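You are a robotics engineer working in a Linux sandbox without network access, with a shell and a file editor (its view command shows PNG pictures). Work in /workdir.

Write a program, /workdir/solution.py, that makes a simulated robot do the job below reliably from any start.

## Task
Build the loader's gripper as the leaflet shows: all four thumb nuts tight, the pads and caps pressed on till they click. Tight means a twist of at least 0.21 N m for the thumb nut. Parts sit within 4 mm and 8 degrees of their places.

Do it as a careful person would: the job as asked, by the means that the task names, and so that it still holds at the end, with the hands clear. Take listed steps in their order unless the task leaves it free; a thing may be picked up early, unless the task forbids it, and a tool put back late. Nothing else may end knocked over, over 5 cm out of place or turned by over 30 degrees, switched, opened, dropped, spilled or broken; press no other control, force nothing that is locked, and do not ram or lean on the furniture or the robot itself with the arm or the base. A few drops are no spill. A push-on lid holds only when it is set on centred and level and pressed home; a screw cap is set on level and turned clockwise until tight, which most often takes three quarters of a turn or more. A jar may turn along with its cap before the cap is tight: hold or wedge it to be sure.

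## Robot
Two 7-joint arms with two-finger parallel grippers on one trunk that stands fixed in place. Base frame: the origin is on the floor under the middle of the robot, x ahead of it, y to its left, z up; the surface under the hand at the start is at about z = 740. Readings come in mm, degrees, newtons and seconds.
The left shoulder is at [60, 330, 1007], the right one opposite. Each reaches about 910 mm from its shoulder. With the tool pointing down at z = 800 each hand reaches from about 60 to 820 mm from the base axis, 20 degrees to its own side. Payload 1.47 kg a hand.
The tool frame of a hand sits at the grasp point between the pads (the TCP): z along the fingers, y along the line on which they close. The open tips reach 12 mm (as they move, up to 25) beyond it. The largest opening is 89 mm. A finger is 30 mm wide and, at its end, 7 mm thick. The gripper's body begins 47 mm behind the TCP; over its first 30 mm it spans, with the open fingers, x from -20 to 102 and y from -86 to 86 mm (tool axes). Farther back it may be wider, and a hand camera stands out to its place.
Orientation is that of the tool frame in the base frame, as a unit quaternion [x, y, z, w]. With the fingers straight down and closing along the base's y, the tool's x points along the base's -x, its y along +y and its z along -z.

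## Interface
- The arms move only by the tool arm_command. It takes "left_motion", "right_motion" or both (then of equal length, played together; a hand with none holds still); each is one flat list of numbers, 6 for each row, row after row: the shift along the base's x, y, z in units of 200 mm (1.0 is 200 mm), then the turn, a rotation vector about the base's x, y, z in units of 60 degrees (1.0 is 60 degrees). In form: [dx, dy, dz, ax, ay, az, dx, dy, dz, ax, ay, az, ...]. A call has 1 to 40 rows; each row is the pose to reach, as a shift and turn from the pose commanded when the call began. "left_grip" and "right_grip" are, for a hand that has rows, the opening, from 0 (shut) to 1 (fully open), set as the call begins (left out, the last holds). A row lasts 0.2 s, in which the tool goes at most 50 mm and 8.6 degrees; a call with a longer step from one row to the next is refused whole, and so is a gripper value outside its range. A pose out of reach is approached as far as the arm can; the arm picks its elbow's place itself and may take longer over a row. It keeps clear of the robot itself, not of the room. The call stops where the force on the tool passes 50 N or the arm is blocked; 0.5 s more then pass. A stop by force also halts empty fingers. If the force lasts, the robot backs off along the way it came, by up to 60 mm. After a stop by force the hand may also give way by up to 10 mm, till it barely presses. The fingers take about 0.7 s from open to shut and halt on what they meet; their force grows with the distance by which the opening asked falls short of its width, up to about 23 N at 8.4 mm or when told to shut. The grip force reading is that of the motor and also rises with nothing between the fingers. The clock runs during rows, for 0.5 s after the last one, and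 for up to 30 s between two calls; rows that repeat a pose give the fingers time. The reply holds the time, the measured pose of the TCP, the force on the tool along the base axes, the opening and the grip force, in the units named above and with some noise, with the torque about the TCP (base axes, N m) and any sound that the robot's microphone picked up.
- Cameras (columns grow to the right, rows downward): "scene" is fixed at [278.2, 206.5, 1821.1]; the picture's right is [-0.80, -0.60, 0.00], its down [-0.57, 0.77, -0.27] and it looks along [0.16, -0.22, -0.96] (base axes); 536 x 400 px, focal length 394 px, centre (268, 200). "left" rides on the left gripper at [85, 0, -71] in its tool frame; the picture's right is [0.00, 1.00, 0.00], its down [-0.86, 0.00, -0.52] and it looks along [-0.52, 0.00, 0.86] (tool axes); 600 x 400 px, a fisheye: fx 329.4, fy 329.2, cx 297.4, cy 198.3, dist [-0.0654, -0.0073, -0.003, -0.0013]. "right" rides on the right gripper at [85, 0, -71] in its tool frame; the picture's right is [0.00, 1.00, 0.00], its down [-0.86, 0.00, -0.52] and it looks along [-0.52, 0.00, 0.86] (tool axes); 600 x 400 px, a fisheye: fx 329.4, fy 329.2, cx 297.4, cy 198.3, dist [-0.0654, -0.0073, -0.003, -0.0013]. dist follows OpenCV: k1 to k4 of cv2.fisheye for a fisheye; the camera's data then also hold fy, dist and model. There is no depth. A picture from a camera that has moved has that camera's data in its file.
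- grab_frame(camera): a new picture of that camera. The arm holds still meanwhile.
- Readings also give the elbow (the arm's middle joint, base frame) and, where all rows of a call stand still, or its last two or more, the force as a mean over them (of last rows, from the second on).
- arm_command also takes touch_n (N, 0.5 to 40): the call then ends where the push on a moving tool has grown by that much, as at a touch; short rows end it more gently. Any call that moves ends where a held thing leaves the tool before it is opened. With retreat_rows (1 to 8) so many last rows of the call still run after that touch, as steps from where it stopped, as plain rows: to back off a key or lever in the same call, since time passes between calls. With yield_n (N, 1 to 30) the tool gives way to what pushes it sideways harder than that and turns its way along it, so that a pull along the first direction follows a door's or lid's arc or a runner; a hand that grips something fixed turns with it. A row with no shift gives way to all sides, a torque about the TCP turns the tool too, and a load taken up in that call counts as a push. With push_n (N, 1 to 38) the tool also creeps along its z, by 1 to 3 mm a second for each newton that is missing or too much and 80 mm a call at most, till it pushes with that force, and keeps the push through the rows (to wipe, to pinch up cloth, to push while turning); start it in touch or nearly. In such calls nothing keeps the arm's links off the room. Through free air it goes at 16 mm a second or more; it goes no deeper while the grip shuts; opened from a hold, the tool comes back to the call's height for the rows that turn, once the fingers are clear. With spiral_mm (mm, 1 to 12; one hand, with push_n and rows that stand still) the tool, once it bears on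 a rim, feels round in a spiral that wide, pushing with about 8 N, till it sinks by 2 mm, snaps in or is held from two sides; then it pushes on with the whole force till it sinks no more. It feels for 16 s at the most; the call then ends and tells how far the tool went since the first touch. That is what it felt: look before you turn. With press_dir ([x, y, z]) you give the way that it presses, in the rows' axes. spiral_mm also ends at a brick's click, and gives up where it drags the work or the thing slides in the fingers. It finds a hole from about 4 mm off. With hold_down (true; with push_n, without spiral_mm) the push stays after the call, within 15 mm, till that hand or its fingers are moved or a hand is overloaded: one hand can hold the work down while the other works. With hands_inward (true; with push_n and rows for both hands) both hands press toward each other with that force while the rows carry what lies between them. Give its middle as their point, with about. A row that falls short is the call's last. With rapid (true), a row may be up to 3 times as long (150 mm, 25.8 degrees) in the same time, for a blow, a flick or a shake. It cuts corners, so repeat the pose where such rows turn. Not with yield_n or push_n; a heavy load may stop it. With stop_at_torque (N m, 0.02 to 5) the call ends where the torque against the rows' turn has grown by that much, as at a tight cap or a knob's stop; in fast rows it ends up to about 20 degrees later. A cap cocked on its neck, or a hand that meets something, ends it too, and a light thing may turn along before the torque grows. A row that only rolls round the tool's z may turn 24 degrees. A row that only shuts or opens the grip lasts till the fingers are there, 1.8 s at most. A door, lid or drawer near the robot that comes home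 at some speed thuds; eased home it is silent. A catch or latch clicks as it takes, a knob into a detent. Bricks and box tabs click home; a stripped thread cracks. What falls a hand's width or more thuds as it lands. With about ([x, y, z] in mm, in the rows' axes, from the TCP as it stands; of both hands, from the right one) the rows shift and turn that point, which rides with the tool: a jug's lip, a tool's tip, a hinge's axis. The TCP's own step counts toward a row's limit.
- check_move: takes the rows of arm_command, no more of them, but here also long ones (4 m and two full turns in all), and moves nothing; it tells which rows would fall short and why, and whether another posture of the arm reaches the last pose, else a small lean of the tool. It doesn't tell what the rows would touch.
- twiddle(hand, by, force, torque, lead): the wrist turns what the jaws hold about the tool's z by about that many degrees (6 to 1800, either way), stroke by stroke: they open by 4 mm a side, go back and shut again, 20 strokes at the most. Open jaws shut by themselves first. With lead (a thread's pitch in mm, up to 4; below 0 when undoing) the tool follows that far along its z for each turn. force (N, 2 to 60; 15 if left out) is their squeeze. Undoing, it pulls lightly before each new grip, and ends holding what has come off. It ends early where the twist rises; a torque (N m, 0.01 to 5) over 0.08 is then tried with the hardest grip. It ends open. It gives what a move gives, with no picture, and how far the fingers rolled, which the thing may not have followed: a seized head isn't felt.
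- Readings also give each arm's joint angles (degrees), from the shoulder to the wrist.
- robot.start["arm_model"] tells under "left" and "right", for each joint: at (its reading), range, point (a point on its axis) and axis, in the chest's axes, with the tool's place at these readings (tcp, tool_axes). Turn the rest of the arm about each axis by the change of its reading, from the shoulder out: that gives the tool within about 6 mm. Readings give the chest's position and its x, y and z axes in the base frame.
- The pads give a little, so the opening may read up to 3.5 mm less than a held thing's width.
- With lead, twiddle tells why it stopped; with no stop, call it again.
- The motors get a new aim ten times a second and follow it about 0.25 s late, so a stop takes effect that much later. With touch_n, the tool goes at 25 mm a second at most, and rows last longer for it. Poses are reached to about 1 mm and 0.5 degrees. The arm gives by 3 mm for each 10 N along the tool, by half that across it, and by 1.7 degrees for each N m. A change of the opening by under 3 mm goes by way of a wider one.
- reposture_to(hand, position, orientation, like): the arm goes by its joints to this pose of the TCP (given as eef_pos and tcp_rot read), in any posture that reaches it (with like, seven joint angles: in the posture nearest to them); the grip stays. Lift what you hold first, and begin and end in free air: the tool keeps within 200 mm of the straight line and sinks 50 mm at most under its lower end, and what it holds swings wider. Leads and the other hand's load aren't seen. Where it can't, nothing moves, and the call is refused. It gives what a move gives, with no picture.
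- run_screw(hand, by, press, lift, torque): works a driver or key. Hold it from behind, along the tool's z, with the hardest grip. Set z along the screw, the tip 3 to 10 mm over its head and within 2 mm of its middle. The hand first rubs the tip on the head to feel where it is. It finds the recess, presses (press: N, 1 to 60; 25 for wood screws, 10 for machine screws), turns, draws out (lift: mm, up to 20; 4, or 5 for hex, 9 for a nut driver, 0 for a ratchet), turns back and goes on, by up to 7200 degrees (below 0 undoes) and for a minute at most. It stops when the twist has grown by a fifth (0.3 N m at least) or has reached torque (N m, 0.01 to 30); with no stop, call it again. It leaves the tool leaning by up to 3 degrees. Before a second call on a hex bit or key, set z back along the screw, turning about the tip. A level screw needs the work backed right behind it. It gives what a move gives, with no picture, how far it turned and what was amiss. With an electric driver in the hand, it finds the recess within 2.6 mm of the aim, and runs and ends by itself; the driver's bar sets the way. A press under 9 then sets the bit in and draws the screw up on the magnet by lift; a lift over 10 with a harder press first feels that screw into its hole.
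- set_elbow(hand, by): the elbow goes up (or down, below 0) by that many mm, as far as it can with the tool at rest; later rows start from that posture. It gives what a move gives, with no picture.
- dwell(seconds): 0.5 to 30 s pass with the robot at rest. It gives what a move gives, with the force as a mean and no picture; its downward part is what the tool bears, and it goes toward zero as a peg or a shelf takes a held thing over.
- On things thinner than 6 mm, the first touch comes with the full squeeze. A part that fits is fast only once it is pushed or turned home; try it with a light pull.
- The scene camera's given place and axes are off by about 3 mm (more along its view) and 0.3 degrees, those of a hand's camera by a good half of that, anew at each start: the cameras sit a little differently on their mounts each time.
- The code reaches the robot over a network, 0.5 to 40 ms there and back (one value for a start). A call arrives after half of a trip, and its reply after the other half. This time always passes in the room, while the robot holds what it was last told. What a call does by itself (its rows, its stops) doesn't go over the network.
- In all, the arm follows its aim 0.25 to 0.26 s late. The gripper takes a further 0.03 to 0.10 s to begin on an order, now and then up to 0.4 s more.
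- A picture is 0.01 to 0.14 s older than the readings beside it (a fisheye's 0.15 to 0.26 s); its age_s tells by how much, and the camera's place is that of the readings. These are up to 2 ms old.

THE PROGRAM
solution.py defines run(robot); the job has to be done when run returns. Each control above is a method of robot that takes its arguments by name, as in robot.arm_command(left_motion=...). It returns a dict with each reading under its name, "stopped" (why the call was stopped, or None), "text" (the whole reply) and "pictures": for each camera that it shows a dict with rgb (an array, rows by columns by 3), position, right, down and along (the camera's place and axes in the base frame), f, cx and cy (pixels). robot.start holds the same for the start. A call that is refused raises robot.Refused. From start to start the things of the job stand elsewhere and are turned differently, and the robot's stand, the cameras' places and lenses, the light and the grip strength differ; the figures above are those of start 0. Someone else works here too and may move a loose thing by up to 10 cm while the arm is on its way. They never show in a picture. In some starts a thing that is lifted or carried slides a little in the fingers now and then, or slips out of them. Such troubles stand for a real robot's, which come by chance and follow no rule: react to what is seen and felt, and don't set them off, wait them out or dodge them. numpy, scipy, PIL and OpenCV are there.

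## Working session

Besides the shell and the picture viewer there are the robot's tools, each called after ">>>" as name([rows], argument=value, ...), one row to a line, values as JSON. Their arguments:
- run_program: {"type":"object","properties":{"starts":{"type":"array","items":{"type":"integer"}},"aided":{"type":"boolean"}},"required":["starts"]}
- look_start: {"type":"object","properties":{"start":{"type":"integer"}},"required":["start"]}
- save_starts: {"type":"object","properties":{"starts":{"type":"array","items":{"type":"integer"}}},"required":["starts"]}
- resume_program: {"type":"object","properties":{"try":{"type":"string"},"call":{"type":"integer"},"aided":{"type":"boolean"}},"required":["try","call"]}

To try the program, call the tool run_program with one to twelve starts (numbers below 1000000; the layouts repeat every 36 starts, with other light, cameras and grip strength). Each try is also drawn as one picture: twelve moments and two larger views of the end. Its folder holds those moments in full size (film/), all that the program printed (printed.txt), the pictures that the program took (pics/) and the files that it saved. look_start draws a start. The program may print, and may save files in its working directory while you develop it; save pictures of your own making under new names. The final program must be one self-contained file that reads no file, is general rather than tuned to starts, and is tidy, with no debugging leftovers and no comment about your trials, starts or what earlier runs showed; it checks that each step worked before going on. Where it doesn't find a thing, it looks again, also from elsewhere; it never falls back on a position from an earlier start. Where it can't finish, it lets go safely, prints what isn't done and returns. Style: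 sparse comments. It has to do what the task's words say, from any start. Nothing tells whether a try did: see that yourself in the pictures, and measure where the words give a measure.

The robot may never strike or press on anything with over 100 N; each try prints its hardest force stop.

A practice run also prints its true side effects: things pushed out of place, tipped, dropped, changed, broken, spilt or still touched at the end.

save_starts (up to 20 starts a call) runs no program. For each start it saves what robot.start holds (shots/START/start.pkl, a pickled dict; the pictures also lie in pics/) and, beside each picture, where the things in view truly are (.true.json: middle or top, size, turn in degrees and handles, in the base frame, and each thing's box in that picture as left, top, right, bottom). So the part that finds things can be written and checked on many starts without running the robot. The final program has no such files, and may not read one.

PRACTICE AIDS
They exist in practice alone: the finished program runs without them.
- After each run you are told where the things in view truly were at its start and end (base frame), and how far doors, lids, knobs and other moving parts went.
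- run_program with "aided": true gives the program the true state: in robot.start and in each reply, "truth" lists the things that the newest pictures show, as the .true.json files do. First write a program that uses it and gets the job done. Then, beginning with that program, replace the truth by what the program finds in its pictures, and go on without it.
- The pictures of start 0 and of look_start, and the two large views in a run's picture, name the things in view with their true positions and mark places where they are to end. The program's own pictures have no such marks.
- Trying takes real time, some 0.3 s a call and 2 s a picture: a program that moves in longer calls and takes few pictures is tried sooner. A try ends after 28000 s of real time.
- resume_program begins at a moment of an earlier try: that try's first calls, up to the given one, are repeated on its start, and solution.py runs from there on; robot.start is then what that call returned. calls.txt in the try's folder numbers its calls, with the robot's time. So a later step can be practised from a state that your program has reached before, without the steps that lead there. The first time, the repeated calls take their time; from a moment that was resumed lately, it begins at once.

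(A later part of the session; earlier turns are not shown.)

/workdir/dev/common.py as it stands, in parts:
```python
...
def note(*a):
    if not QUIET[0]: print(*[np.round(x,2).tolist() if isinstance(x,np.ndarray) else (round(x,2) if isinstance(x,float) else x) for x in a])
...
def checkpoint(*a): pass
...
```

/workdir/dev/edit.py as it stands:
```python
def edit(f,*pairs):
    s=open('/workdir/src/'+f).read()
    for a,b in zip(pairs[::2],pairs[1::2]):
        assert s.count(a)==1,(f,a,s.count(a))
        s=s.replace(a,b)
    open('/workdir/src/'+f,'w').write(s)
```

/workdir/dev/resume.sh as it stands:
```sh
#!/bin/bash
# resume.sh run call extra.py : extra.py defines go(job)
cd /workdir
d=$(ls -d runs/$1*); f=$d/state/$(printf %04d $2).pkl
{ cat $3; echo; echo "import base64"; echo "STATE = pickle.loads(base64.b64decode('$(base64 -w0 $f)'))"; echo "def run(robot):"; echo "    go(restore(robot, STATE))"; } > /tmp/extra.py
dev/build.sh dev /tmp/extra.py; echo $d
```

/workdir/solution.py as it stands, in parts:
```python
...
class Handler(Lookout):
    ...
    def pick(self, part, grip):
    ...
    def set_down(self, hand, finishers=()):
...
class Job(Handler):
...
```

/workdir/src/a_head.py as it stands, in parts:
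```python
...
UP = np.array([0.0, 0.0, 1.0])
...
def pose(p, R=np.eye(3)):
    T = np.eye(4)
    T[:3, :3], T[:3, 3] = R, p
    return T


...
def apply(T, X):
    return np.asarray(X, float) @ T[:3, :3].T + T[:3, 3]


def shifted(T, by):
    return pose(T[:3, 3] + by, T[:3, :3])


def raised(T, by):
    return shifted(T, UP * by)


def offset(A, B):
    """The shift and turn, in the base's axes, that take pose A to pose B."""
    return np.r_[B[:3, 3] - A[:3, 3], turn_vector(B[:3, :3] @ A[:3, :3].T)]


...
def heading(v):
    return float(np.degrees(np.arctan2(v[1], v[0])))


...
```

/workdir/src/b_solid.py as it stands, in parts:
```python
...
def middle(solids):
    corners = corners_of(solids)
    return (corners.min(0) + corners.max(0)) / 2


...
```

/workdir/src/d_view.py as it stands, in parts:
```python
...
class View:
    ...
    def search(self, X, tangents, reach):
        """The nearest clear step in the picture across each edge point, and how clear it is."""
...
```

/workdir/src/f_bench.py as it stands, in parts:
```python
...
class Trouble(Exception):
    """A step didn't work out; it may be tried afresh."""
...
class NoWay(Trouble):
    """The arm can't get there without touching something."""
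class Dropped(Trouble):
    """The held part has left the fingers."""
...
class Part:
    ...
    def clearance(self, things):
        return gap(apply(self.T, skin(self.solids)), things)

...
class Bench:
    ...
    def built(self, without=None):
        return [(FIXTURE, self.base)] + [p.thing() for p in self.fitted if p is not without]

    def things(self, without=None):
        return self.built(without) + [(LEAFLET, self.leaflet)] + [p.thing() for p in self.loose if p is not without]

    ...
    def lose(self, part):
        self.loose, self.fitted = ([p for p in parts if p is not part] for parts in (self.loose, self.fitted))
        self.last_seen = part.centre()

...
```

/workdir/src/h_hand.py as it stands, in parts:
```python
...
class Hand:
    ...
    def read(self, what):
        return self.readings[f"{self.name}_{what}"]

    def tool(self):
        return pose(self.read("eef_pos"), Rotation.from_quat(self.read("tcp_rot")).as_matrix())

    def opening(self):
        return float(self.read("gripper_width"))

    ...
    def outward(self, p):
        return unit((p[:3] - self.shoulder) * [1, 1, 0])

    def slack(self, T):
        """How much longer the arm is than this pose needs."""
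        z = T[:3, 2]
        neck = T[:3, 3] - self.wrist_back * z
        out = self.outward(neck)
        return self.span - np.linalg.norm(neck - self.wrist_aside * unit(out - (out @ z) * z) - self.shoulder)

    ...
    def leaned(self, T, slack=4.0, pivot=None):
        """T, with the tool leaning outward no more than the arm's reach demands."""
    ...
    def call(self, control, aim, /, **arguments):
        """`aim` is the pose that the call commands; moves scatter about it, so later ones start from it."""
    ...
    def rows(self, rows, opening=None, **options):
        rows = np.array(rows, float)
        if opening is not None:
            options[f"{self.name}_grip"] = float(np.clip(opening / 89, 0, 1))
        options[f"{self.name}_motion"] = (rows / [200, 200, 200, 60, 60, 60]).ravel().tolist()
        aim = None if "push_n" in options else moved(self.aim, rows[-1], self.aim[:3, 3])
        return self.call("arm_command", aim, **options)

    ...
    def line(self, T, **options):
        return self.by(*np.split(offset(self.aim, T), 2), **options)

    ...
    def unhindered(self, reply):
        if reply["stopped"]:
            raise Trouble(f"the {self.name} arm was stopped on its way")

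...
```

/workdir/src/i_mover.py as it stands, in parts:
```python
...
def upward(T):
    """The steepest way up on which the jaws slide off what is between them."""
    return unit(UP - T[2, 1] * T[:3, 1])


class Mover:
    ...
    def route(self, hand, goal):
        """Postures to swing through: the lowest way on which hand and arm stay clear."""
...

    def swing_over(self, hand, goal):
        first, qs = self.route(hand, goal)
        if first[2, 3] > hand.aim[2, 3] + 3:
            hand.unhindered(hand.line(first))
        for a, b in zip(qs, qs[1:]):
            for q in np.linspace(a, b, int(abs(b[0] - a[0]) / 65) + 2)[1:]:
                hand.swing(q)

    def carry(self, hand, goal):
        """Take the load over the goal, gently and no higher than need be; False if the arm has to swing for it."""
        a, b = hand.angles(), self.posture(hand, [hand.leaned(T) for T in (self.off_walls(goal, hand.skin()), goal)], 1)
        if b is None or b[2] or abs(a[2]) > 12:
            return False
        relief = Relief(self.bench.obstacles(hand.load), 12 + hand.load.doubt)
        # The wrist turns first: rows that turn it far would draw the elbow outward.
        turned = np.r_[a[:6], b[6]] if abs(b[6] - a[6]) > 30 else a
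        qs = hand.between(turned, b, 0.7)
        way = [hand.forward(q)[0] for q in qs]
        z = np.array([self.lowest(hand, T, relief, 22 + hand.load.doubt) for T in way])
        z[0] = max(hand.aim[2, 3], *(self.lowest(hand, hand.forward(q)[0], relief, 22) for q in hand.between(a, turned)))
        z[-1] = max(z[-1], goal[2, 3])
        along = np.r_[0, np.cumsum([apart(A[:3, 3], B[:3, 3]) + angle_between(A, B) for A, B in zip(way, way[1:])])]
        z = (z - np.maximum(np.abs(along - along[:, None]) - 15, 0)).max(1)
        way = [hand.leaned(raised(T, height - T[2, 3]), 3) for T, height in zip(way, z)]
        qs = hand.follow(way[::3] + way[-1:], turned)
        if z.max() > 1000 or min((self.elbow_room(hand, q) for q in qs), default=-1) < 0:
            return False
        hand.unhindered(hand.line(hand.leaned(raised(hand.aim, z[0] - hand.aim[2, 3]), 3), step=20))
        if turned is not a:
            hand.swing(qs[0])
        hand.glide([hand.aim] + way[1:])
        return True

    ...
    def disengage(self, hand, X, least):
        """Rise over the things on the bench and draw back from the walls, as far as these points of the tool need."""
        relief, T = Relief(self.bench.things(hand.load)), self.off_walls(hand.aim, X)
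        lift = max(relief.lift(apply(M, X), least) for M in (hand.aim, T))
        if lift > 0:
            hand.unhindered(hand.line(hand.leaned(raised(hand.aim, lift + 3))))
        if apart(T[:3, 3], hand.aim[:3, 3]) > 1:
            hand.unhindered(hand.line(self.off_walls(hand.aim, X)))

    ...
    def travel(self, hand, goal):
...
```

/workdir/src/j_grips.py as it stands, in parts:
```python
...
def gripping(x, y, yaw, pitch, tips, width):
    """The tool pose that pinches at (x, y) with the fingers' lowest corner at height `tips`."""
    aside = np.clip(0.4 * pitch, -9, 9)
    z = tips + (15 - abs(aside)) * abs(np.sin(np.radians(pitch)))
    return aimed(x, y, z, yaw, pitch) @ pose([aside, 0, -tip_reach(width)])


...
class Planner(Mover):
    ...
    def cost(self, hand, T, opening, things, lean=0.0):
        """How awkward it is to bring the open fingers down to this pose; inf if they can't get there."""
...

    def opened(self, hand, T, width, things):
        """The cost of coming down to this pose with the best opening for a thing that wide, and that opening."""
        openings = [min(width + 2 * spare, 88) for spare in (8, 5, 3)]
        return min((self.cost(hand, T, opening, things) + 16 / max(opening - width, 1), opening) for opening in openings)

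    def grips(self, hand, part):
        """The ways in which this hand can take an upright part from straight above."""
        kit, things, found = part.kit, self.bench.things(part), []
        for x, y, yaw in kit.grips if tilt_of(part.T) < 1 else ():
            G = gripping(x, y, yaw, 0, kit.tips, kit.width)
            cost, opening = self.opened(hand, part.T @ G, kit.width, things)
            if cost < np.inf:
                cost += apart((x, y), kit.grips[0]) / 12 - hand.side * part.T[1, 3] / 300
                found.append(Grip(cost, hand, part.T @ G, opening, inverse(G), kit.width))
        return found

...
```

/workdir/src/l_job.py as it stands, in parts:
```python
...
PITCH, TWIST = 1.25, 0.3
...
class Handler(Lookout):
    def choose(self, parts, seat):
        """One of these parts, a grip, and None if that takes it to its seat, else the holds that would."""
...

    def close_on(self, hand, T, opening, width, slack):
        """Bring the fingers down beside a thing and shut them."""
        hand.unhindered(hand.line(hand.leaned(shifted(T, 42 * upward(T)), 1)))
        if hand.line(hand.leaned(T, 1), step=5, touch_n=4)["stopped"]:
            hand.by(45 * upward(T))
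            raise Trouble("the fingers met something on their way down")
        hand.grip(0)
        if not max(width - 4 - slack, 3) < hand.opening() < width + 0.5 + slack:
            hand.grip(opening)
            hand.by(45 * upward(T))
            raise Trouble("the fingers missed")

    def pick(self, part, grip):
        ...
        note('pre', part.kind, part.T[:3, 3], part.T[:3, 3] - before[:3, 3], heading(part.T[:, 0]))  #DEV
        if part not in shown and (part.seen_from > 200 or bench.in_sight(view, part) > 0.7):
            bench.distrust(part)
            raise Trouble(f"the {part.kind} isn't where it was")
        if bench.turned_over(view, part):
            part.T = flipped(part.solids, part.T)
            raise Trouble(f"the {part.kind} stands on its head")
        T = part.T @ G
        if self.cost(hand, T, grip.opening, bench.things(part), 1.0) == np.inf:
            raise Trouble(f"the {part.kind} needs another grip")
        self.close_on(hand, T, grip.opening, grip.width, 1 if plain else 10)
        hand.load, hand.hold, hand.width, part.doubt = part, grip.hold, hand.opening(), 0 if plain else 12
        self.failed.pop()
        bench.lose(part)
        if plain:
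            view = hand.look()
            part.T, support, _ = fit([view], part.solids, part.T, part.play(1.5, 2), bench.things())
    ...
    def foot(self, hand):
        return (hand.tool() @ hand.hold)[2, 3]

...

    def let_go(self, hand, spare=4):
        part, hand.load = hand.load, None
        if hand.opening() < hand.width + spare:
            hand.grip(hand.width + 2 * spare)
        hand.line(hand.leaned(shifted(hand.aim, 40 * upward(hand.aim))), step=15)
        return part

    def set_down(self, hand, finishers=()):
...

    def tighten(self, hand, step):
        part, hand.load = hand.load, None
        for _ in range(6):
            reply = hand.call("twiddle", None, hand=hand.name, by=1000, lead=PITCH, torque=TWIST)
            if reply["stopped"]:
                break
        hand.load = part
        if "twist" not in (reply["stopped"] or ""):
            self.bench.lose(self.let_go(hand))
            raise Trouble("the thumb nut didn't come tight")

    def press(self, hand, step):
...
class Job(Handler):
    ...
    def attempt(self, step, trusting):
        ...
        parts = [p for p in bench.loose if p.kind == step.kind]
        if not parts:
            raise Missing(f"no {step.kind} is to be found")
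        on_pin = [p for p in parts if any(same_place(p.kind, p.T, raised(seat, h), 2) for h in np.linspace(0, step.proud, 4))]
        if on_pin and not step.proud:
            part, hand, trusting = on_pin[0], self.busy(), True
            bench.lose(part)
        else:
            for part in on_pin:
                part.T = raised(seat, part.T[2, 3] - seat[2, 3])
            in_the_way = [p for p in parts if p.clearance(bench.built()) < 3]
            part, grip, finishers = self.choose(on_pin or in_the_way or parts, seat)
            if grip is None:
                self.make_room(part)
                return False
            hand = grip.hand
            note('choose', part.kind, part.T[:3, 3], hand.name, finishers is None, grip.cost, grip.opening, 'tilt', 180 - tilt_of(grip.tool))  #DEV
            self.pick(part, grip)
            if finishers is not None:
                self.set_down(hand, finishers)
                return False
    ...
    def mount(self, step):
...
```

```bash
cd /workdir; sed -n 746,775p runs/029_start9018/log.txt | cut -c1-360; cat src/k_lookout.py; grep -n "class Relief" -A32 src/b_solid.py
```

```text
over thumb nut [23, -45]
  #541 t=1422.9 r arm_ {'right_motion': ([0.3, -0.4, -16.0, -0.0, 0.0, -0.0], 1)} -> [712.3, -26.8, 918.4] F [0.5, -0.1, -0.1] M [0.01, 0.02, 0.03] w 44.0 j3/7 [1.1, 11.1]  {'stops so far': 1}
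  #542 t=1425.2 r arm_ {'touch_n': 4, 'right_motion': ([0.0, 0.0, -42.0, 0.0, 0.0, -0.0], 9)} -> [711.2, -24.8, 876.8] F [0.1, -1.0, -0.2] M [-0.01, -0.01, 0.0] w 44.0 j3/7 [1.1, 11.5]  {'stops so far': 1}
  #543 t=1426.3 r arm_ {'right_grip': 0.0, 'right_motion': ([0.0, 0.0, 0.0, 0.0, 0.0, 0.0], 1)} -> [711.2, -24.9, 876.4] F [0.4, 0.6, 0.0] M [0.03, 0.0, 0.01] w 27.6 j3/7 [1.1, 11.5]  {'stops so far': 1}
  #544 look right [710.83, -25.21, 876.31]
hold [-7.38, 0.15, 50.98] [-6.85, 0.0, 51.06] [-0.03, -0.04, 0.07] 0.7
clearing [514.82, -104.84, 740.0] 0.0 tool 8.04
  #545 t=1428.4 r arm_ {'right_motion': ([0.0, 0.0, 21.2, 0.0, 0.0, 0.0], 2)} -> [711.3, -24.9, 876.5] F [13.7, 8.4, -23.1] M [0.16, -0.38, -0.02] w 27.6 j3/7 [1.1, 11.4]  {'stops so far': 1}
  #546 t=1429.3 r arm_ {'right_motion': ([-196.3, -79.8, -63.0, 0.0, -0.0, -15.0], 10)} -> [707.0, -26.2, 878.2] F [5.1, 2.4, -3.2] M [0.03, -0.08, -0.02] w 27.6 j3/7 [1.0, 12.3] stopped in row 3 (right hand): the force on the tool passed its limit at 50 N (the readings are from after the stop); the commanded pose is now the measured one {'stops so far': '2,
TROUBLE the right arm was stopped on its way
clearing [514.82, -104.84, 740.0] 0.0 tool 8.04
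  #547 t=1430.4 r arm_ {'right_motion': ([0.0, 0.0, 19.4, 0.0, 0.0, 0.0], 1)} -> [707.2, -26.2, 878.3] F [15.8, 6.5, -22.3] M [0.22, -0.34, 0.01] w 27.6 j3/7 [1.1, 12.2]  {'stops so far': '2, the hardest at 50 N'}
  #548 t=1431.4 r arm_ {'right_motion': ([-192.2, -78.5, -64.8, 0.2, -1.8, -14.3], 10)} -> [700.6, -27.5, 881.7] F [-1.8, -1.5, -0.8] M [0.04, 0.15, -0.03] w 27.0 j3/7 [0.8, 13.4] stopped in row 3 (right hand): the force on the tool passed its limit at 50 N (the readings are from after the stop); the commanded pose is now the measured one {'stops so far': '3
TROUBLE the right arm was stopped on its way
clearing [514.82, -104.84, 740.0] 0.0 tool 8.04
  #549 t=1432.4 r arm_ {'right_motion': ([0.0, 0.0, 16.0, 0.0, 0.0, 0.0], 1)} -> [700.7, -27.5, 881.9] F [6.9, 3.5, -17.7] M [0.14, -0.09, 0.02] w 27.0 j3/7 [0.9, 13.4]  {'stops so far': '3, the hardest at 50 N'}
  #550 t=1433.5 r arm_ {'right_motion': ([-185.7, -77.2, -68.4, 0.5, -1.3, -13.4], 9)} -> [678.8, -40.4, 919.3] F [0.6, 1.1, -1.5] M [-0.01, -0.02, -0.01] w 0.0 j3/7 [-0.3, 17.6] stopped in row 4 (right hand): the held thing left the tool; the commanded pose is now the measured one {'stops so far': '3, the hardest at 50 N'}
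TROUBLE the thumb nut slipped out
  #551 t=1434.5 r arm_ {'right_motion': ([0.0, 0.0, 50.0, 0.0, 0.0, 0.0], 2)} -> [678.9, -40.1, 970.0] F [-0.3, 0.0, -1.1] M [0.02, -0.01, -0.01] w 0.0 j3/7 [-0.2, 17.2]  {'stops so far': '3, the hardest at 50 N'}
hunt thumb nut []
  #552 t=1436.0 r arm_ {'right_grip': 1.0, 'right_motion': ([0.0, 0.0, 0.0, 0.0, 0.0, 0.0], 1)} -> [678.9, -40.0, 969.0] F [0.2, -0.4, -0.6] M [0.01, 0.02, 0.0] w 88.9 j3/7 [-0.2, 17.2]  {'stops so far': '3, the hardest at 50 N'}
  #553 t=1439.7 r repo {} -> [635.7, -59.0, 904.9] F [0.0, -0.4, -0.9] M [0.01, -0.03, 0.01] w 88.9 j3/7 [-1.4, 161.6]  {'stops so far': '3, the hardest at 50 N'}
  #554 look right [635.49, -59.24, 905.06]
  #555 t=1442.8 r repo {} -> [714.0, -59.2, 905.3] F [-0.6, -0.3, -0.1] M [0.03, 0.0, 0.02] w 88.9 j3/7 [0.4, 72.8]  {'stops so far': '3, the hardest at 50 N'}
  #556 look right [713.73, -59.46, 904.96]
  #557 t=1445.8 r repo {} -> [714.3, 18.9, 905.3] F [-0.8, 0.8, -0.1] M [-0.02, 0.02, 0.0] w 88.9 j3/7 [2.5, -17.8]  {'stops so far': '3, the hardest at 50 N'}
  #558 look right [713.62, 18.73, 904.84]
  #559 t=1448.9 r repo {} -> [636.2, 19.2, 904.8] F [1.1, -0.8, 0.1] M [0.01, 0.0, 0.01] w 88.9 j3/7 [-0.8, -109.1]  {'stops so far': '3, the hardest at 50 N'}
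  #560 look right [635.66, 18.71, 904.87]
lever [0.28, 36.2] -4.84 0.87


# ---------------------------------------------------------------- looking about

LOOKOUTS = [(s * X, Y, yaw) for X, Y, yaw in ((330, 0, 90), (150, -150, 150), (350, 120, 30), (380, -120, 0), (120, 60, 200))
            for s in SIDES]


class Lookout(Planner):
    def overview(self):
        """Find the fixture from afar; gives the pictures of both hands and of the scene."""
        pictures = self.robot.start["pictures"]
        for _ in range(4):
            scene = View(pictures["scene"], np.zeros(6))
            scene.table = table_colour(scene)
            views = [hand.view_of(pictures[hand.name]) for hand in self.hands] + [scene]
            with suppress(Missing):
                self.bench = Bench(views)
                return views
            for hand in self.hands:
                hand.by([-20, 50 * hand.side, 10])
            time.sleep(0.5)
            pictures = {name: self.robot.grab_frame(camera=name)["pictures"][name] for name in pictures}
        raise Missing("the fixture isn't in sight")

    def survey(self):
        *views, scene = self.overview()
        bench = self.bench
        note('base', bench.base[:3, 3], heading(bench.base[:, 0]))  #DEV
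        for _ in range(3):
            del views[2:]
            for hand in sorted(self.hands, key=lambda h: h.side * h.aim[1, 3]):
                bench.pictures = self.round_fixture(hand)
                views += bench.pictures
            bench.base, fixes, support = calibrate(views, bench.base)
            if support > 0.48:
                break
        else:
            raise Trouble("the fixture can't be made out from close by")
        note('base', bench.base[:3, 3], heading(bench.base[:, 0]))  #DEV
        for hand in self.hands:
            hand.fix = fixes[hand.name]
        bench.find_leaflet(views + [scene])
        for i, view in enumerate(views):
            bench.study(view, bench.base[:3, 3], 600 if i < 2 else 320, 2.0)
        for kind in bench.missing():
            with suppress(Trouble):
                self.hunt(kind)

    def busy(self):
        return min(self.hands, key=lambda hand: hand.parked)

    def hand_for(self, p):
        return max(self.hands, key=lambda hand: min(hand.slack(aimed(*p, 0)), 60) + hand.side * p[1] / 5 - 15 * hand.parked)

    def pictures_from(self, hand, poses):
        self.spread(hand, 89)
        poses = sorted((T for T in poses if T is not None), key=lambda T: self.posture(hand, [hand.leaned(T)])[6])
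        views = []
        for T in poses[::-1] if hand.angles()[6] > 0 else poses:
            with suppress(NoWay):
                self.travel(hand, T)
                views.append(hand.look())
        return views

    def round_fixture(self, hand):
        self.spread(hand, 89)
        p = apply(self.bench.base, [-5, 0, 165])
        return self.pictures_from(hand, [self.viewpoint(hand, p, yaw, 10, 55) for yaw in (45, 135, 225, 315)])

    def tour(self, hand):
        """Four pictures of the fixture, by which the levers and the parts around it are brought up to date."""
        views = self.round_fixture(hand)
        for lever in self.bench.levers():
            if not self.bench.refit_lever(views, lever, 4):
                self.bench.refit_lever(views, lever, 50)
        for view in views:
            self.bench.study(view, self.bench.base[:3, 3], 320, 2.0)
        return views

    def around(self, p, height, yaws, pitch=0.0):
        hand = self.hand_for(p)
        self.spread(hand, 89)
        p = np.r_[p[:2], height]
        views = self.pictures_from(hand, [self.viewpoint(hand, p, yaw(hand), pitch) for yaw in yaws])
        for view in views:
            self.bench.study(view, p, 2 * (height - TABLE), 1.5 if height < 920 else 2.0)
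        return views

    def hunt(self, kind):
        """Look for a missing part, first where it was last seen, then farther and farther from there."""
        bench = self.bench
        near = bench.base[:3, 3] if bench.last_seen is None else bench.last_seen
        places = [(apart(near, p), p, 980, [lambda hand, yaw=yaw: -hand.side * yaw], 12)
                  for X, Y, yaw in LOOKOUTS for p in [apply(bench.base, [X, Y, 0])]]
        places.append((0, near, 910, [lambda hand, yaw=yaw: yaw + heading(hand.outward(near)) for yaw in (110, 250)], 0))
        places.append((gap(np.r_[near[:2], TABLE][None], bench.built(), 500) - 60,))
        views, tried, toured = [], [], False
        for _, *place in sorted(places, key=lambda place: place[0]):
            if kind not in bench.missing():
                return
            note('hunt', kind, place[:1])  #DEV
            views += self.around(*place) if place else self.tour(next(h for h in self.hands if h.name == bench.pictures[0].name))
            toured |= not place
            clues = [Clue(view, bench, kind) for view in views] if kind in bench.missing() else []
            for spot in suspects(clues, kind)[:3]:
                fresh = all(apart(spot, p) > 25 for p in tried)
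                if kind in bench.missing() and fresh and (toured or gap(spot[None], bench.built(), 100) >= 100):
                    tried.append(spot)
                    self.locate(kind, spot, clues)

    def locate(self, kind, spot, clues):
        """Take close pictures of a suspect place, and list the part if it lies there."""
        bench, solids = self.bench, SHAPES[kind]
        note('suspect', spot)  #DEV
        height = spot[2] + 85 + 0.25 * np.ptp(corners_of(solids), axis=0).max()
        views = self.around(spot, height, [lambda hand, yaw=yaw: yaw + heading(hand.outward(spot)) for yaw in (60, 180, 300)])
        T = pose_of(clues + [Clue(view, bench, kind) for view in views], bench, kind, spot) if kind in bench.missing() else None
        if T is None:
            return
        if tilt_of(T) < 4:
            T = moved(T, np.r_[0, 0, 0, turning(T[:3, 2], UP)], apply(T, middle(solids)))
            T = raised(T, (TABLE - T[2, 3]) * (abs(TABLE - T[2, 3]) < 2.5))
        bench.loose.append(Part(kind, T, 150))
        for view in views: show(view, [(solids, T)], 'stray')  #DEV
137:class Relief:
138-    """How high things stand over each point of the table, with a margin all round."""
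139-
140-    LOW, STEP, SKY = np.array([0.0, -810.0]), 3.0, 2000.0
141-
142-    def __init__(self, things, margin=12.0):
143-        heights = np.full((360, 540), TABLE, np.float32)
144-        self.heights = heights
145-        for solids, T in things:
146-            for solid in solids:
147-                corners = apply(T, solid.corners)
148-                (a, b), (c, d) = self.cells(corners.min(0) - 3), self.cells(corners.max(0) + 3) + 1
149-                xy = np.dstack(np.mgrid[a:c, b:d]) * self.STEP + self.LOW
150-                ends = (apply(inverse(T), np.dstack([xy, np.full(xy.shape[:2], z)])) for z in (self.SKY, TABLE))
151-                share = np.minimum(solid.crossing(*ends, 1.0), 1)
152-                heights[a:c, b:d] = np.maximum(heights[a:c, b:d], self.SKY - share * (self.SKY - TABLE))
153-        self.heights = cv2.dilate(heights, disc(margin / self.STEP)) + margin
154-
155-    def cells(self, X):
156-        return np.clip(np.rint((X[..., :2] - self.LOW) / self.STEP).astype(int), 0, np.array(self.heights.shape) - 1)
157-
158-    def lift(self, X, least):
159-        """How far these points have to rise to clear everything and be `least` over the table."""
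160-        return float((np.maximum(self.heights[tuple(self.cells(X).T)], TABLE + least) - X[:, 2]).max())
161-
162-
163-def disc(radius):
164-    size = 2 * int(round(radius)) + 1
165-    return cv2.getStructuringElement(cv2.MORPH_ELLIPSE, (size, size))
```

```bash
cd /workdir/dev; cat edit.py; python3 - <<'E'
from edit import edit
edit('l_job.py',
'''    def tighten(self, hand, step):
        part, hand.load = hand.load, None
        for _ in range(6):
            reply = hand.call("twiddle", None, hand=hand.name, by=1000, lead=PITCH, torque=TWIST)
            if reply["stopped"]:
                break
        hand.load = part
        if "twist" not in (reply["stopped"] or ""):
            self.bench.lose(self.let_go(hand))
            raise Trouble("the thumb nut didn't come tight")
''',
'''    def wind_back(self, hand, nut):
        """Come down afresh beside a nut on its thread, with reach to spare and the wrist ready for strokes about its middle."""
        S = pose(nut.T[:3, 3] + UP * np.clip(self.foot(hand) - nut.T[2, 3], 0, 6))
        G = gripping(0, 0, heading(hand.outward(S[:3, 3])) + 255, 0, nut.kit.tips, nut.kit.width)
        T = hand.leaned(S @ G, 7, apply(S, middle(nut.solids[:1])))
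        self.let_go(hand, 6)
        self.travel(hand, hand.leaned(raised(T, 40)))
        if hand.line(T, step=5, touch_n=4)["stopped"]:
            hand.by(40 * UP)
            raise Trouble("the fingers met something on their way down")

    def tighten(self, hand, step):
        nut, hand.load = hand.load, None
        self.bench.lose(nut)
        stretched = hand.slack(hand.aim) < 6
        for by in [300 if stretched else 1000] + 7 * [1000]:
            stopped = hand.call("twiddle", None, hand=hand.name, by=by, lead=PITCH, torque=TWIST)["stopped"] or ""
            if "twist" in stopped:
                return
            if stopped or stretched:
                self.wind_back(hand, nut)
        self.let_go(hand)
        raise Trouble("the thumb nut didn't come tight")
''',
'''    def let_go(self, hand, spare=4):
        part, hand.load = hand.load, None
        if hand.opening() < hand.width + spare:
            hand.grip(hand.width + 2 * spare)
        hand.line(hand.leaned(shifted(hand.aim, 40 * upward(hand.aim))), step=15)
        return part
''',
'''    def let_go(self, hand, spare=4):
        hand.load = None
        if hand.opening() < hand.width + spare:
            hand.grip(hand.width + 2 * spare)
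        hand.line(hand.leaned(shifted(hand.aim, 40 * upward(hand.aim))), step=15)
''',
'''bench.things(part), 1.0) == np.inf:''', '''bench.things(part), 4) == np.inf:''',
'''    def close_on(self, hand, T, opening, width, slack):''',
'''    def retake(self, part, seat):
        """The same for a part that is on its pin already, and is finished where it is."""
        part.T = raised(seat, part.T[2, 3] - seat[2, 3])
        if grips := [grip for hand in self.hands for grip in self.grips(hand, part, 4)]:
            return part, min(grips, key=lambda grip: grip.cost), None
        raise NoWay(f"the {part.kind} can't be reached on its pin")

    def close_on(self, hand, T, opening, width, slack):''',
'''            for part in on_pin:
                part.T = raised(seat, part.T[2, 3] - seat[2, 3])
            in_the_way = [p for p in parts if p.clearance(bench.built()) < 3]
            part, grip, finishers = self.choose(on_pin or in_the_way or parts, seat)
''',
'''            in_the_way = [p for p in parts if p.clearance(bench.built()) < 3]
            part, grip, finishers = self.retake(on_pin[0], seat) if on_pin else self.choose(in_the_way or parts, seat)
''')
edit('j_grips.py',
'''    def opened(self, hand, T, width, things):''', '''    def opened(self, hand, T, width, things, lean=0.0):''',
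'''min((self.cost(hand, T, opening, things) + 16''', '''min((self.cost(hand, T, opening, things, lean) + 16''',
'''    def grips(self, hand, part):''', '''    def grips(self, hand, part, lean=0.0):''',
'''self.opened(hand, part.T @ G, kit.width, things)''', '''self.opened(hand, part.T @ G, kit.width, things, lean)''')
edit('i_mover.py',
'''    def swing_over(self, hand, goal):
        first, qs = self.route(hand, goal)
        if first[2, 3] > hand.aim[2, 3] + 3:
            hand.unhindered(hand.line(first))
''',
'''    def rise(self, hand, T):
        """Go up to T; a load that doesn't come along is left where it is."""
        reply = hand.line(T, step=20)
        if hand.load and (reply["stopped"] or hand.read("contact_force")[2] < -14):
            part, hand.load = hand.load, None
            hand.rows([offset(hand.aim, hand.tool())], hand.width + 12)
            raise Dropped(f"the {part.kind} holds fast")
        hand.unhindered(reply)

    def swing_over(self, hand, goal):
        first, qs = self.route(hand, goal)
        if first[2, 3] > hand.aim[2, 3] + 3:
            self.rise(hand, first)
''',
'''        hand.unhindered(hand.line(hand.leaned(raised(hand.aim, z[0] - hand.aim[2, 3]), 3), step=20))
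''','''        self.rise(hand, hand.leaned(raised(hand.aim, z[0] - hand.aim[2, 3]), 3))
''',
'''            hand.unhindered(hand.line(hand.leaned(raised(hand.aim, lift + 3))))
''','''            self.rise(hand, hand.leaned(raised(hand.aim, lift + 3)))
''')
E
grep -n "let_go" ../src/*.py; grep -n "^def pose" -A8 ../src/a_head.py
# heaviest load readings after a lift
cd ..; python3 - <<'E'
import re,glob
z=[]
for f in sorted(glob.glob('runs/02[0-9]*/log.txt')):
    L=open(f).read().split('\n')
    for i,l in enumerate(L):
        if l.startswith('hold ') or l.startswith('clearing'):
            for k in range(i+1,min(i+3,len(L))):
                m=re.search(r' F \[(.*?)\]',L[k])
                if m and 'arm_' in L[k]:
                    z.append((float(m[1].split(',')[2]),f,k)); break
z.sort(); print(len(z)); print([ (a,b[5:20],c) for a,b,c in z[:25]])
E
```

```text
def edit(f,*pairs):
    s=open('/workdir/src/'+f).read()
    for a,b in zip(pairs[::2],pairs[1::2]):
        assert s.count(a)==1,(f,a,s.count(a))
        s=s.replace(a,b)
    open('/workdir/src/'+f,'w').write(s)
../src/l_job.py:130:    def let_go(self, hand, spare=4):
../src/l_job.py:142:        self.let_go(hand, 6)
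../src/l_job.py:191:        self.let_go(hand, 6)
../src/l_job.py:207:        self.let_go(hand)
../src/l_job.py:323:            self.let_go(hand)
27:def pose(p, R=np.eye(3)):
28-    T = np.eye(4)
29-    T[:3, :3], T[:3, 3] = R, p
30-    return T
31-
32-
33-def flat(x, y, z=0.0, yaw=0.0):
34-    return pose([x, y, z], turn([0, 0, yaw]))
35-
1352
[(-23.1, '029_start9018/l', 752), (-23.1, '029_start9018/l', 752), (-23.1, '029_start9018/l', 895), (-23.0, '029_start9018/l', 846), (-22.7, '029_start9018/l', 1019), (-22.5, '029_start9018/l', 801), (-22.5, '029_start9018/l', 891), (-22.5, '029_start9018/l', 1015), (-22.5, '029_start9018/l', 1015), (-22.3, '029_start9018/l', 756), (-22.1, '029_start9018/l', 842), (-22.1, '029_start9018/l', 842), (-22.1, '029_start9018/l', 887), (-22.1, '029_start9018/l', 887), (-22.1, '029_start9018/l', 959), (-22.1, '029_start9018/l', 959), (-22.1, '029_start9018/l', 1060), (-22.1, '029_start9018/l', 1060), (-21.5, '029_start9018/l', 850), (-21.5, '029_start9018/l', 899), (-21.3, '029_start9018/l', 1064), (-20.3, '029_start9018/l', 797), (-20.3, '029_start9018/l', 797), (-18.3, '029_start9018/l', 903), (-18.3, '029_start9018/l', 1023)]
```

```bash
cd /workdir/dev; python3 - <<'E'
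from edit import edit
edit('l_job.py',
'''        S = pose(nut.T[:3, 3] + UP * np.clip(self.foot(hand) - nut.T[2, 3], 0, 6))
''','''        S = pose(nut.T[:3, 3] + 3 * UP)
''')
E
cd ..; python3 - <<'E'
import re,glob
z=[]
for f in sorted(glob.glob('runs/02[0-9]*/log.txt')):
    if '029_start9018' in f: continue
    L=open(f).read().split('\n')
    for i,l in enumerate(L):
        if l.startswith('hold ') or l.startswith('clearing') or l.startswith('TROUBLE'):
            for k in range(i+1,min(i+3,len(L))):
                m=re.search(r' F \[(.*?)\]',L[k])
                if m and 'arm_' in L[k]:
                    z.append((float(m[1].split(',')[2]),f,k)); break
z.sort(); print(len(z)); print([ (a,b[5:20],c) for a,b,c in z[:12]])
E
cat > /tmp/go.py <<'E'
def go(job):
    steps = job.steps()
    for step in steps[len(job.bench.fitted):15]:
        checkpoint(job, step.kind)
        job.mount(step)
    note('DONE')
E
ls runs/029_start9018/state; grep -n "^==" runs/029_start9018/log.txt | tail -3; dev/resume.sh 029_start9018 492 /tmp/go.py
```

```text
1386
[(-3.8, '027_start5000/l', 102), (-3.5, '023_start3295/l', 82), (-3.4, '020_start12/log', 82), (-3.3, '021_start22/log', 81), (-3.3, '021_start26/log', 84), (-3.2, '020_start0/log.', 88), (-3.1, '021_start31/log', 80), (-3.1, '027_start7049/l', 149), (-3.0, '023_start758/lo', 90), (-3.0, '029_start9019/l', 87), (-3.0, '029_start9032/l', 105), (-2.9, '020_start11/log', 82)]
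0019.pkl
0042.pkl
0066.pkl
0109.pkl
0147.pkl
0184.pkl
0272.pkl
0294.pkl
0320.pkl
0343.pkl
0411.pkl
0433.pkl
0456.pkl
0492.pkl
601:== 433 spacer sleeve real 1282.03 cpu 67.33
632:== 456 cover plate real 1333.53 cpu 70.02
681:== 492 thumb nut real 1411.4 cpu 73.73
2250 solution.py
runs/029_start9018
```

```bash
cd /workdir; cat > /tmp/go.py <<'E'
def go(job):
    steps = job.steps()
    plain, count = Job.wind_back, [0]
    def wind_back(self, hand, nut):
        count[0] += 1
        if count[0] == 2:
            self.let_go(hand, 6)
            raise Trouble("test")
        plain(self, hand, nut)
    Job.wind_back = wind_back
    for step in steps[len(job.bench.fitted):14]:
        checkpoint(job, step.kind)
        job.mount(step)
    note('DONE')
    nut = job.bench.fitted[-1]
    job.bench.lose(nut); job.bench.loose.append(nut)
    part, grip, _ = job.retake(nut, steps[13].seat())
    job.pick(part, grip)
    try:
        job.set_down(grip.hand)
    except Trouble as t:
        note('TROUBLE', t)
        job.bench.last_seen = grip.hand.aim[:3, 3]
        grip.hand.line(grip.hand.leaned(raised(grip.hand.aim, 50)))
    job.mount(steps[13])
    note('DONE2')
E
dev/resume.sh 029_start9018 492 /tmp/go.py; sed -i 's/^def go(job):/exec(open("\/workdir\/dev\/edit.py").read())\ndef go(job):/' solution.py; cd dev; cat mc.py | head -80; (OMP_NUM_THREADS=1 nohup python3 mc.py plain $(seq 0 35) > /tmp/mc_plain.txt 2>&1 &)
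```

```text
2270 solution.py
runs/029_start9018
# kinematic dry runs from recorded surveys: mc.py plain LAYOUT... | moved SEED... | fallen SEED...
from dry import *
def make(st):
    R=Rob(None); R.want=0
    def part(d):
        p=Part(d['kind'],d['T']); vars(p).update(d); return p
    J=R.job=Dry.__new__(Dry); J.robot,J.readings,J.failed,J.rng=R,dict(st['readings']),[],np.random.default_rng(1)
    B=J.bench=Bench.__new__(Bench); B.base,B.leaflet=st['base'],st['leaflet']
    B.loose,B.fitted,B.pictures,B.misleading,B.last_seen=[part(d) for d in st['loose']],[part(d) for d in st['fitted']],[],[],None
    J.hands=[]; J.all=B.loose+B.fitted
    for d in st['hands']:
        h=Hand.__new__(Hand); vars(h).update(d); h.robot,h.readings=R,J.readings; J.hands.append(h)
    for h in J.hands:
        J.readings.update(R.set(h,h.angles())); h.aim=h.tool()
    return J,B,R
def save(J):
    b=J.bench; f=lambda p:{k:v for k,v in vars(p).items() if k not in('solids','kit')}
    return pickle.loads(pickle.dumps(dict(base=b.base,leaflet=b.leaflet,loose=[f(p) for p in b.loose],fitted=[f(p) for p in b.fitted],readings=J.readings,
        hands=[{k:v for k,v in vars(h).items() if k not in('robot','readings')} for h in J.hands])))
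def report(tag,t0):
    seen=[]; [seen.append(o) for o in OUT if o not in seen and not o.startswith('swing')]
    print(tag,f'{tm.process_time()-t0:.0f}s',seen[:24],flush=True)
def lying(kind,rng):
    from scipy.spatial import ConvexHull
    S=SHAPES[kind]; C=corners_of(S); H=ConvexHull(C); c=middle(S[:1])
    if kind=='thumb nut': c=np.array([0,0,24.])
    if kind=='flanged bush': c=np.array([0,0,8.])
    for _ in range(999):
        i=rng.choice(len(H.equations)); n=H.equations[i,:3]; on=C[np.abs(C@n+H.equations[i,3])<0.3]; R=turn(turning(n,-UP)) if n[2]<0.9999 else turn([180,0,0])
        Q=np.float32((on@R.T)[:,:2]); hull=cv2.convexHull(Q); margin=cv2.pointPolygonTest(hull,tuple(map(float,(R@c)[:2])),True)
        if margin>(0.3 if S[0].round_as else 4): break
    T=flat(0,0,0,rng.uniform(0,360))@pose([0,0,0],R); T=shifted(T,[0,0,TABLE-apply(T,C)[:,2].min()]-apply(T,middle(S))*[1,1,0])
    return flipped(S,T) if KIT[kind].reversible and T[2,2]<-0.1 else T
def clear(part,B): return gap(apply(part.T,skin(part.solids,2))+UP,B.obstacles(part))
def case(mode,seed):
    rng=np.random.default_rng(seed); k,n=rng.integers(36),rng.integers(19)
    J,B,R=make(pickle.load(open(f'/tmp/steps{k}.pkl','rb'))[n]); step=J.steps()[n]; J.rng=rng
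    parts=[p for p in B.loose if p.kind==step.kind]; part=parts[rng.integers(len(parts))]; T0=part.T
    for p in parts:
        if p is not part: p.spare=True
    L=lying(part.kind,rng) if mode=='fallen' else None
    for _ in range(500):
        a=rng.uniform(0,6.28); d=np.array([np.cos(a),np.sin(a),0])
        if mode=='moved':
            part.T=shifted(T0,d*rng.uniform(60,100)); need=8
        else:
            f=rng.uniform(); p=(T0[:3,3]*f+step.seat()[:3,3]*(1-f))*[1,1,0]; part.T=shifted(L,p); need=0
            if clear(part,B)<0: 
                part.T=shifted(L,p+d*rng.uniform(60,130))
                if clear(part,B)<0: continue
                d=np.array([np.cos(a*7),np.sin(a*7),0])
            for s in range(int(rng.exponential(35))):
                old=part.T; part.T=shifted(old,2*d)
                if clear(part,B)<0: part.T=shifted(old,-d*rng.exponential(6)*(rng.uniform()<.7)); break
        if clear(part,B)>=need and B.on_table(apply(part.T,corners_of(part.solids)),10).all(): break
    return J,B,R,part,step,f'{mode} {seed} L{k} n{n} {part.kind} {part.centre().round()[:2]} fix{apply(inverse(B.base),part.centre()).round()[:2]} tilt{tilt_of(part.T):.0f}'
if __name__=='__main__':
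  mode=sys.argv[1]
  for k in map(int,sys.argv[2:]):
    OUT.clear(); t0=tm.process_time()
    if mode=='plain':
        J,B,R=make(pickle.load(open(f'/workdir/dev/layouts/{k}.pkl','rb'))); states=[]; tag=f'{k}'
        try:
            for step in J.steps(): states.append(save(J)); J.mount(step)
            J.withdraw(); pickle.dump(states,open(f'/tmp/steps{k}.pkl','wb'))
        except Exception: tag+=' FAIL'; OUT.append(traceback.format_exc()[-500:])
        report(tag,t0)
    else:
        J,B,R,part,step,tag=case(mode,k)
        choose=J.choose; J.choose=lambda parts,seat: choose([p for p in parts if not hasattr(p,'spare')] or parts,seat)
        try:
            _,g,f=J.choose([part],step.seat())
            if g is not None and f is None and abs(apply(inverse(B.base),part.centre())[0])<420: print('easy',tag,flush=True); continue
            J.mount(step); tag='ok '+tag
        except Trouble as e: tag='FAIL '+tag; OUT.append(str(e))
        except Exception: tag='CRASH '+tag; OUT.append(traceback.format_exc()[-500:])
        report(tag,t0)
```

>>> resume_program(try="runs/029_start9018", call=492)

```text
start 9018: the program ran to its end; ended at 1492 s after 105 calls; force stops 0; side effects: none; picture: runs/030_start9018/film.png
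truly, at the start (base frame, mm): air cylinder middle [631.0, 409.0, 761.0], turned -117.0 degrees; slide rail middle [562.0, -21.0, 745.0], turned -32.0 degrees; flanged bush middle [765.0, 221.0, 751.0], turned -160.0 degrees; finger lever middle [540.0, 151.0, 755.0], turned 73.0 degrees; toggle link middle [706.0, -330.0, 746.0], turned -99.0 degrees; spacer sleeve middle [503.0, -408.0, 749.0], turned 53.0 degrees; flanged bush middle [828.0, 32.0, 751.0], turned 7.0 degrees; finger lever middle [488.0, -210.0, 755.0], turned -77.0 degrees; toggle link middle [787.0, -169.0, 746.0], turned -47.0 degrees; spacer sleeve middle [573.0, -220.0, 749.0], turned 97.0 degrees; cover plate middle [808.0, -362.0, 745.0], turned 56.0 degrees; jaw pad middle [623.0, -420.0, 751.0], turned -133.0 degrees; port cap middle [446.0, 299.0, 753.0], turned -49.0 degrees; jaw pad middle [611.0, -352.0, 751.0], turned 30.0 degrees; port cap middle [463.0, -6.0, 753.0], turned 34.0 degrees; thumb nut middle [583.0, -271.0, 758.0], turned -14.0 degrees
truly, at the end (base frame, mm): air cylinder middle [675.0, 88.0, 793.0], turned -90.0 degrees; slide rail middle [675.0, -99.0, 777.0], turned -90.0 degrees; finger lever middle [644.0, -83.0, 797.0], turned -85.0 degrees; toggle link middle [701.0, 24.0, 800.0], turned 126.0 degrees; spacer sleeve middle [712.0, -25.0, 803.0], turned 82.0 degrees; finger lever middle [706.0, -84.0, 797.0], turned -95.0 degrees; toggle link middle [650.0, 25.0, 800.0], turned 53.0 degrees; spacer sleeve middle [639.0, -25.0, 803.0], turned 21.0 degrees; cover plate middle [675.0, -11.0, 817.0], turned -90.0 degrees; jaw pad middle [623.0, -420.0, 751.0], turned -133.0 degrees; port cap middle [446.0, 299.0, 753.0], turned -49.0 degrees; jaw pad middle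 [611.0, -352.0, 751.0], turned 30.0 degrees; port cap middle [463.0, -6.0, 753.0], turned 34.0 degrees; thumb nut middle [635.0, 110.0, 802.0], turned -17.0 degrees; thumb nut middle [715.0, 110.0, 802.0], turned -36.0 degrees; thumb nut middle [711.0, -25.0, 840.0], turned -19.0 degrees
```

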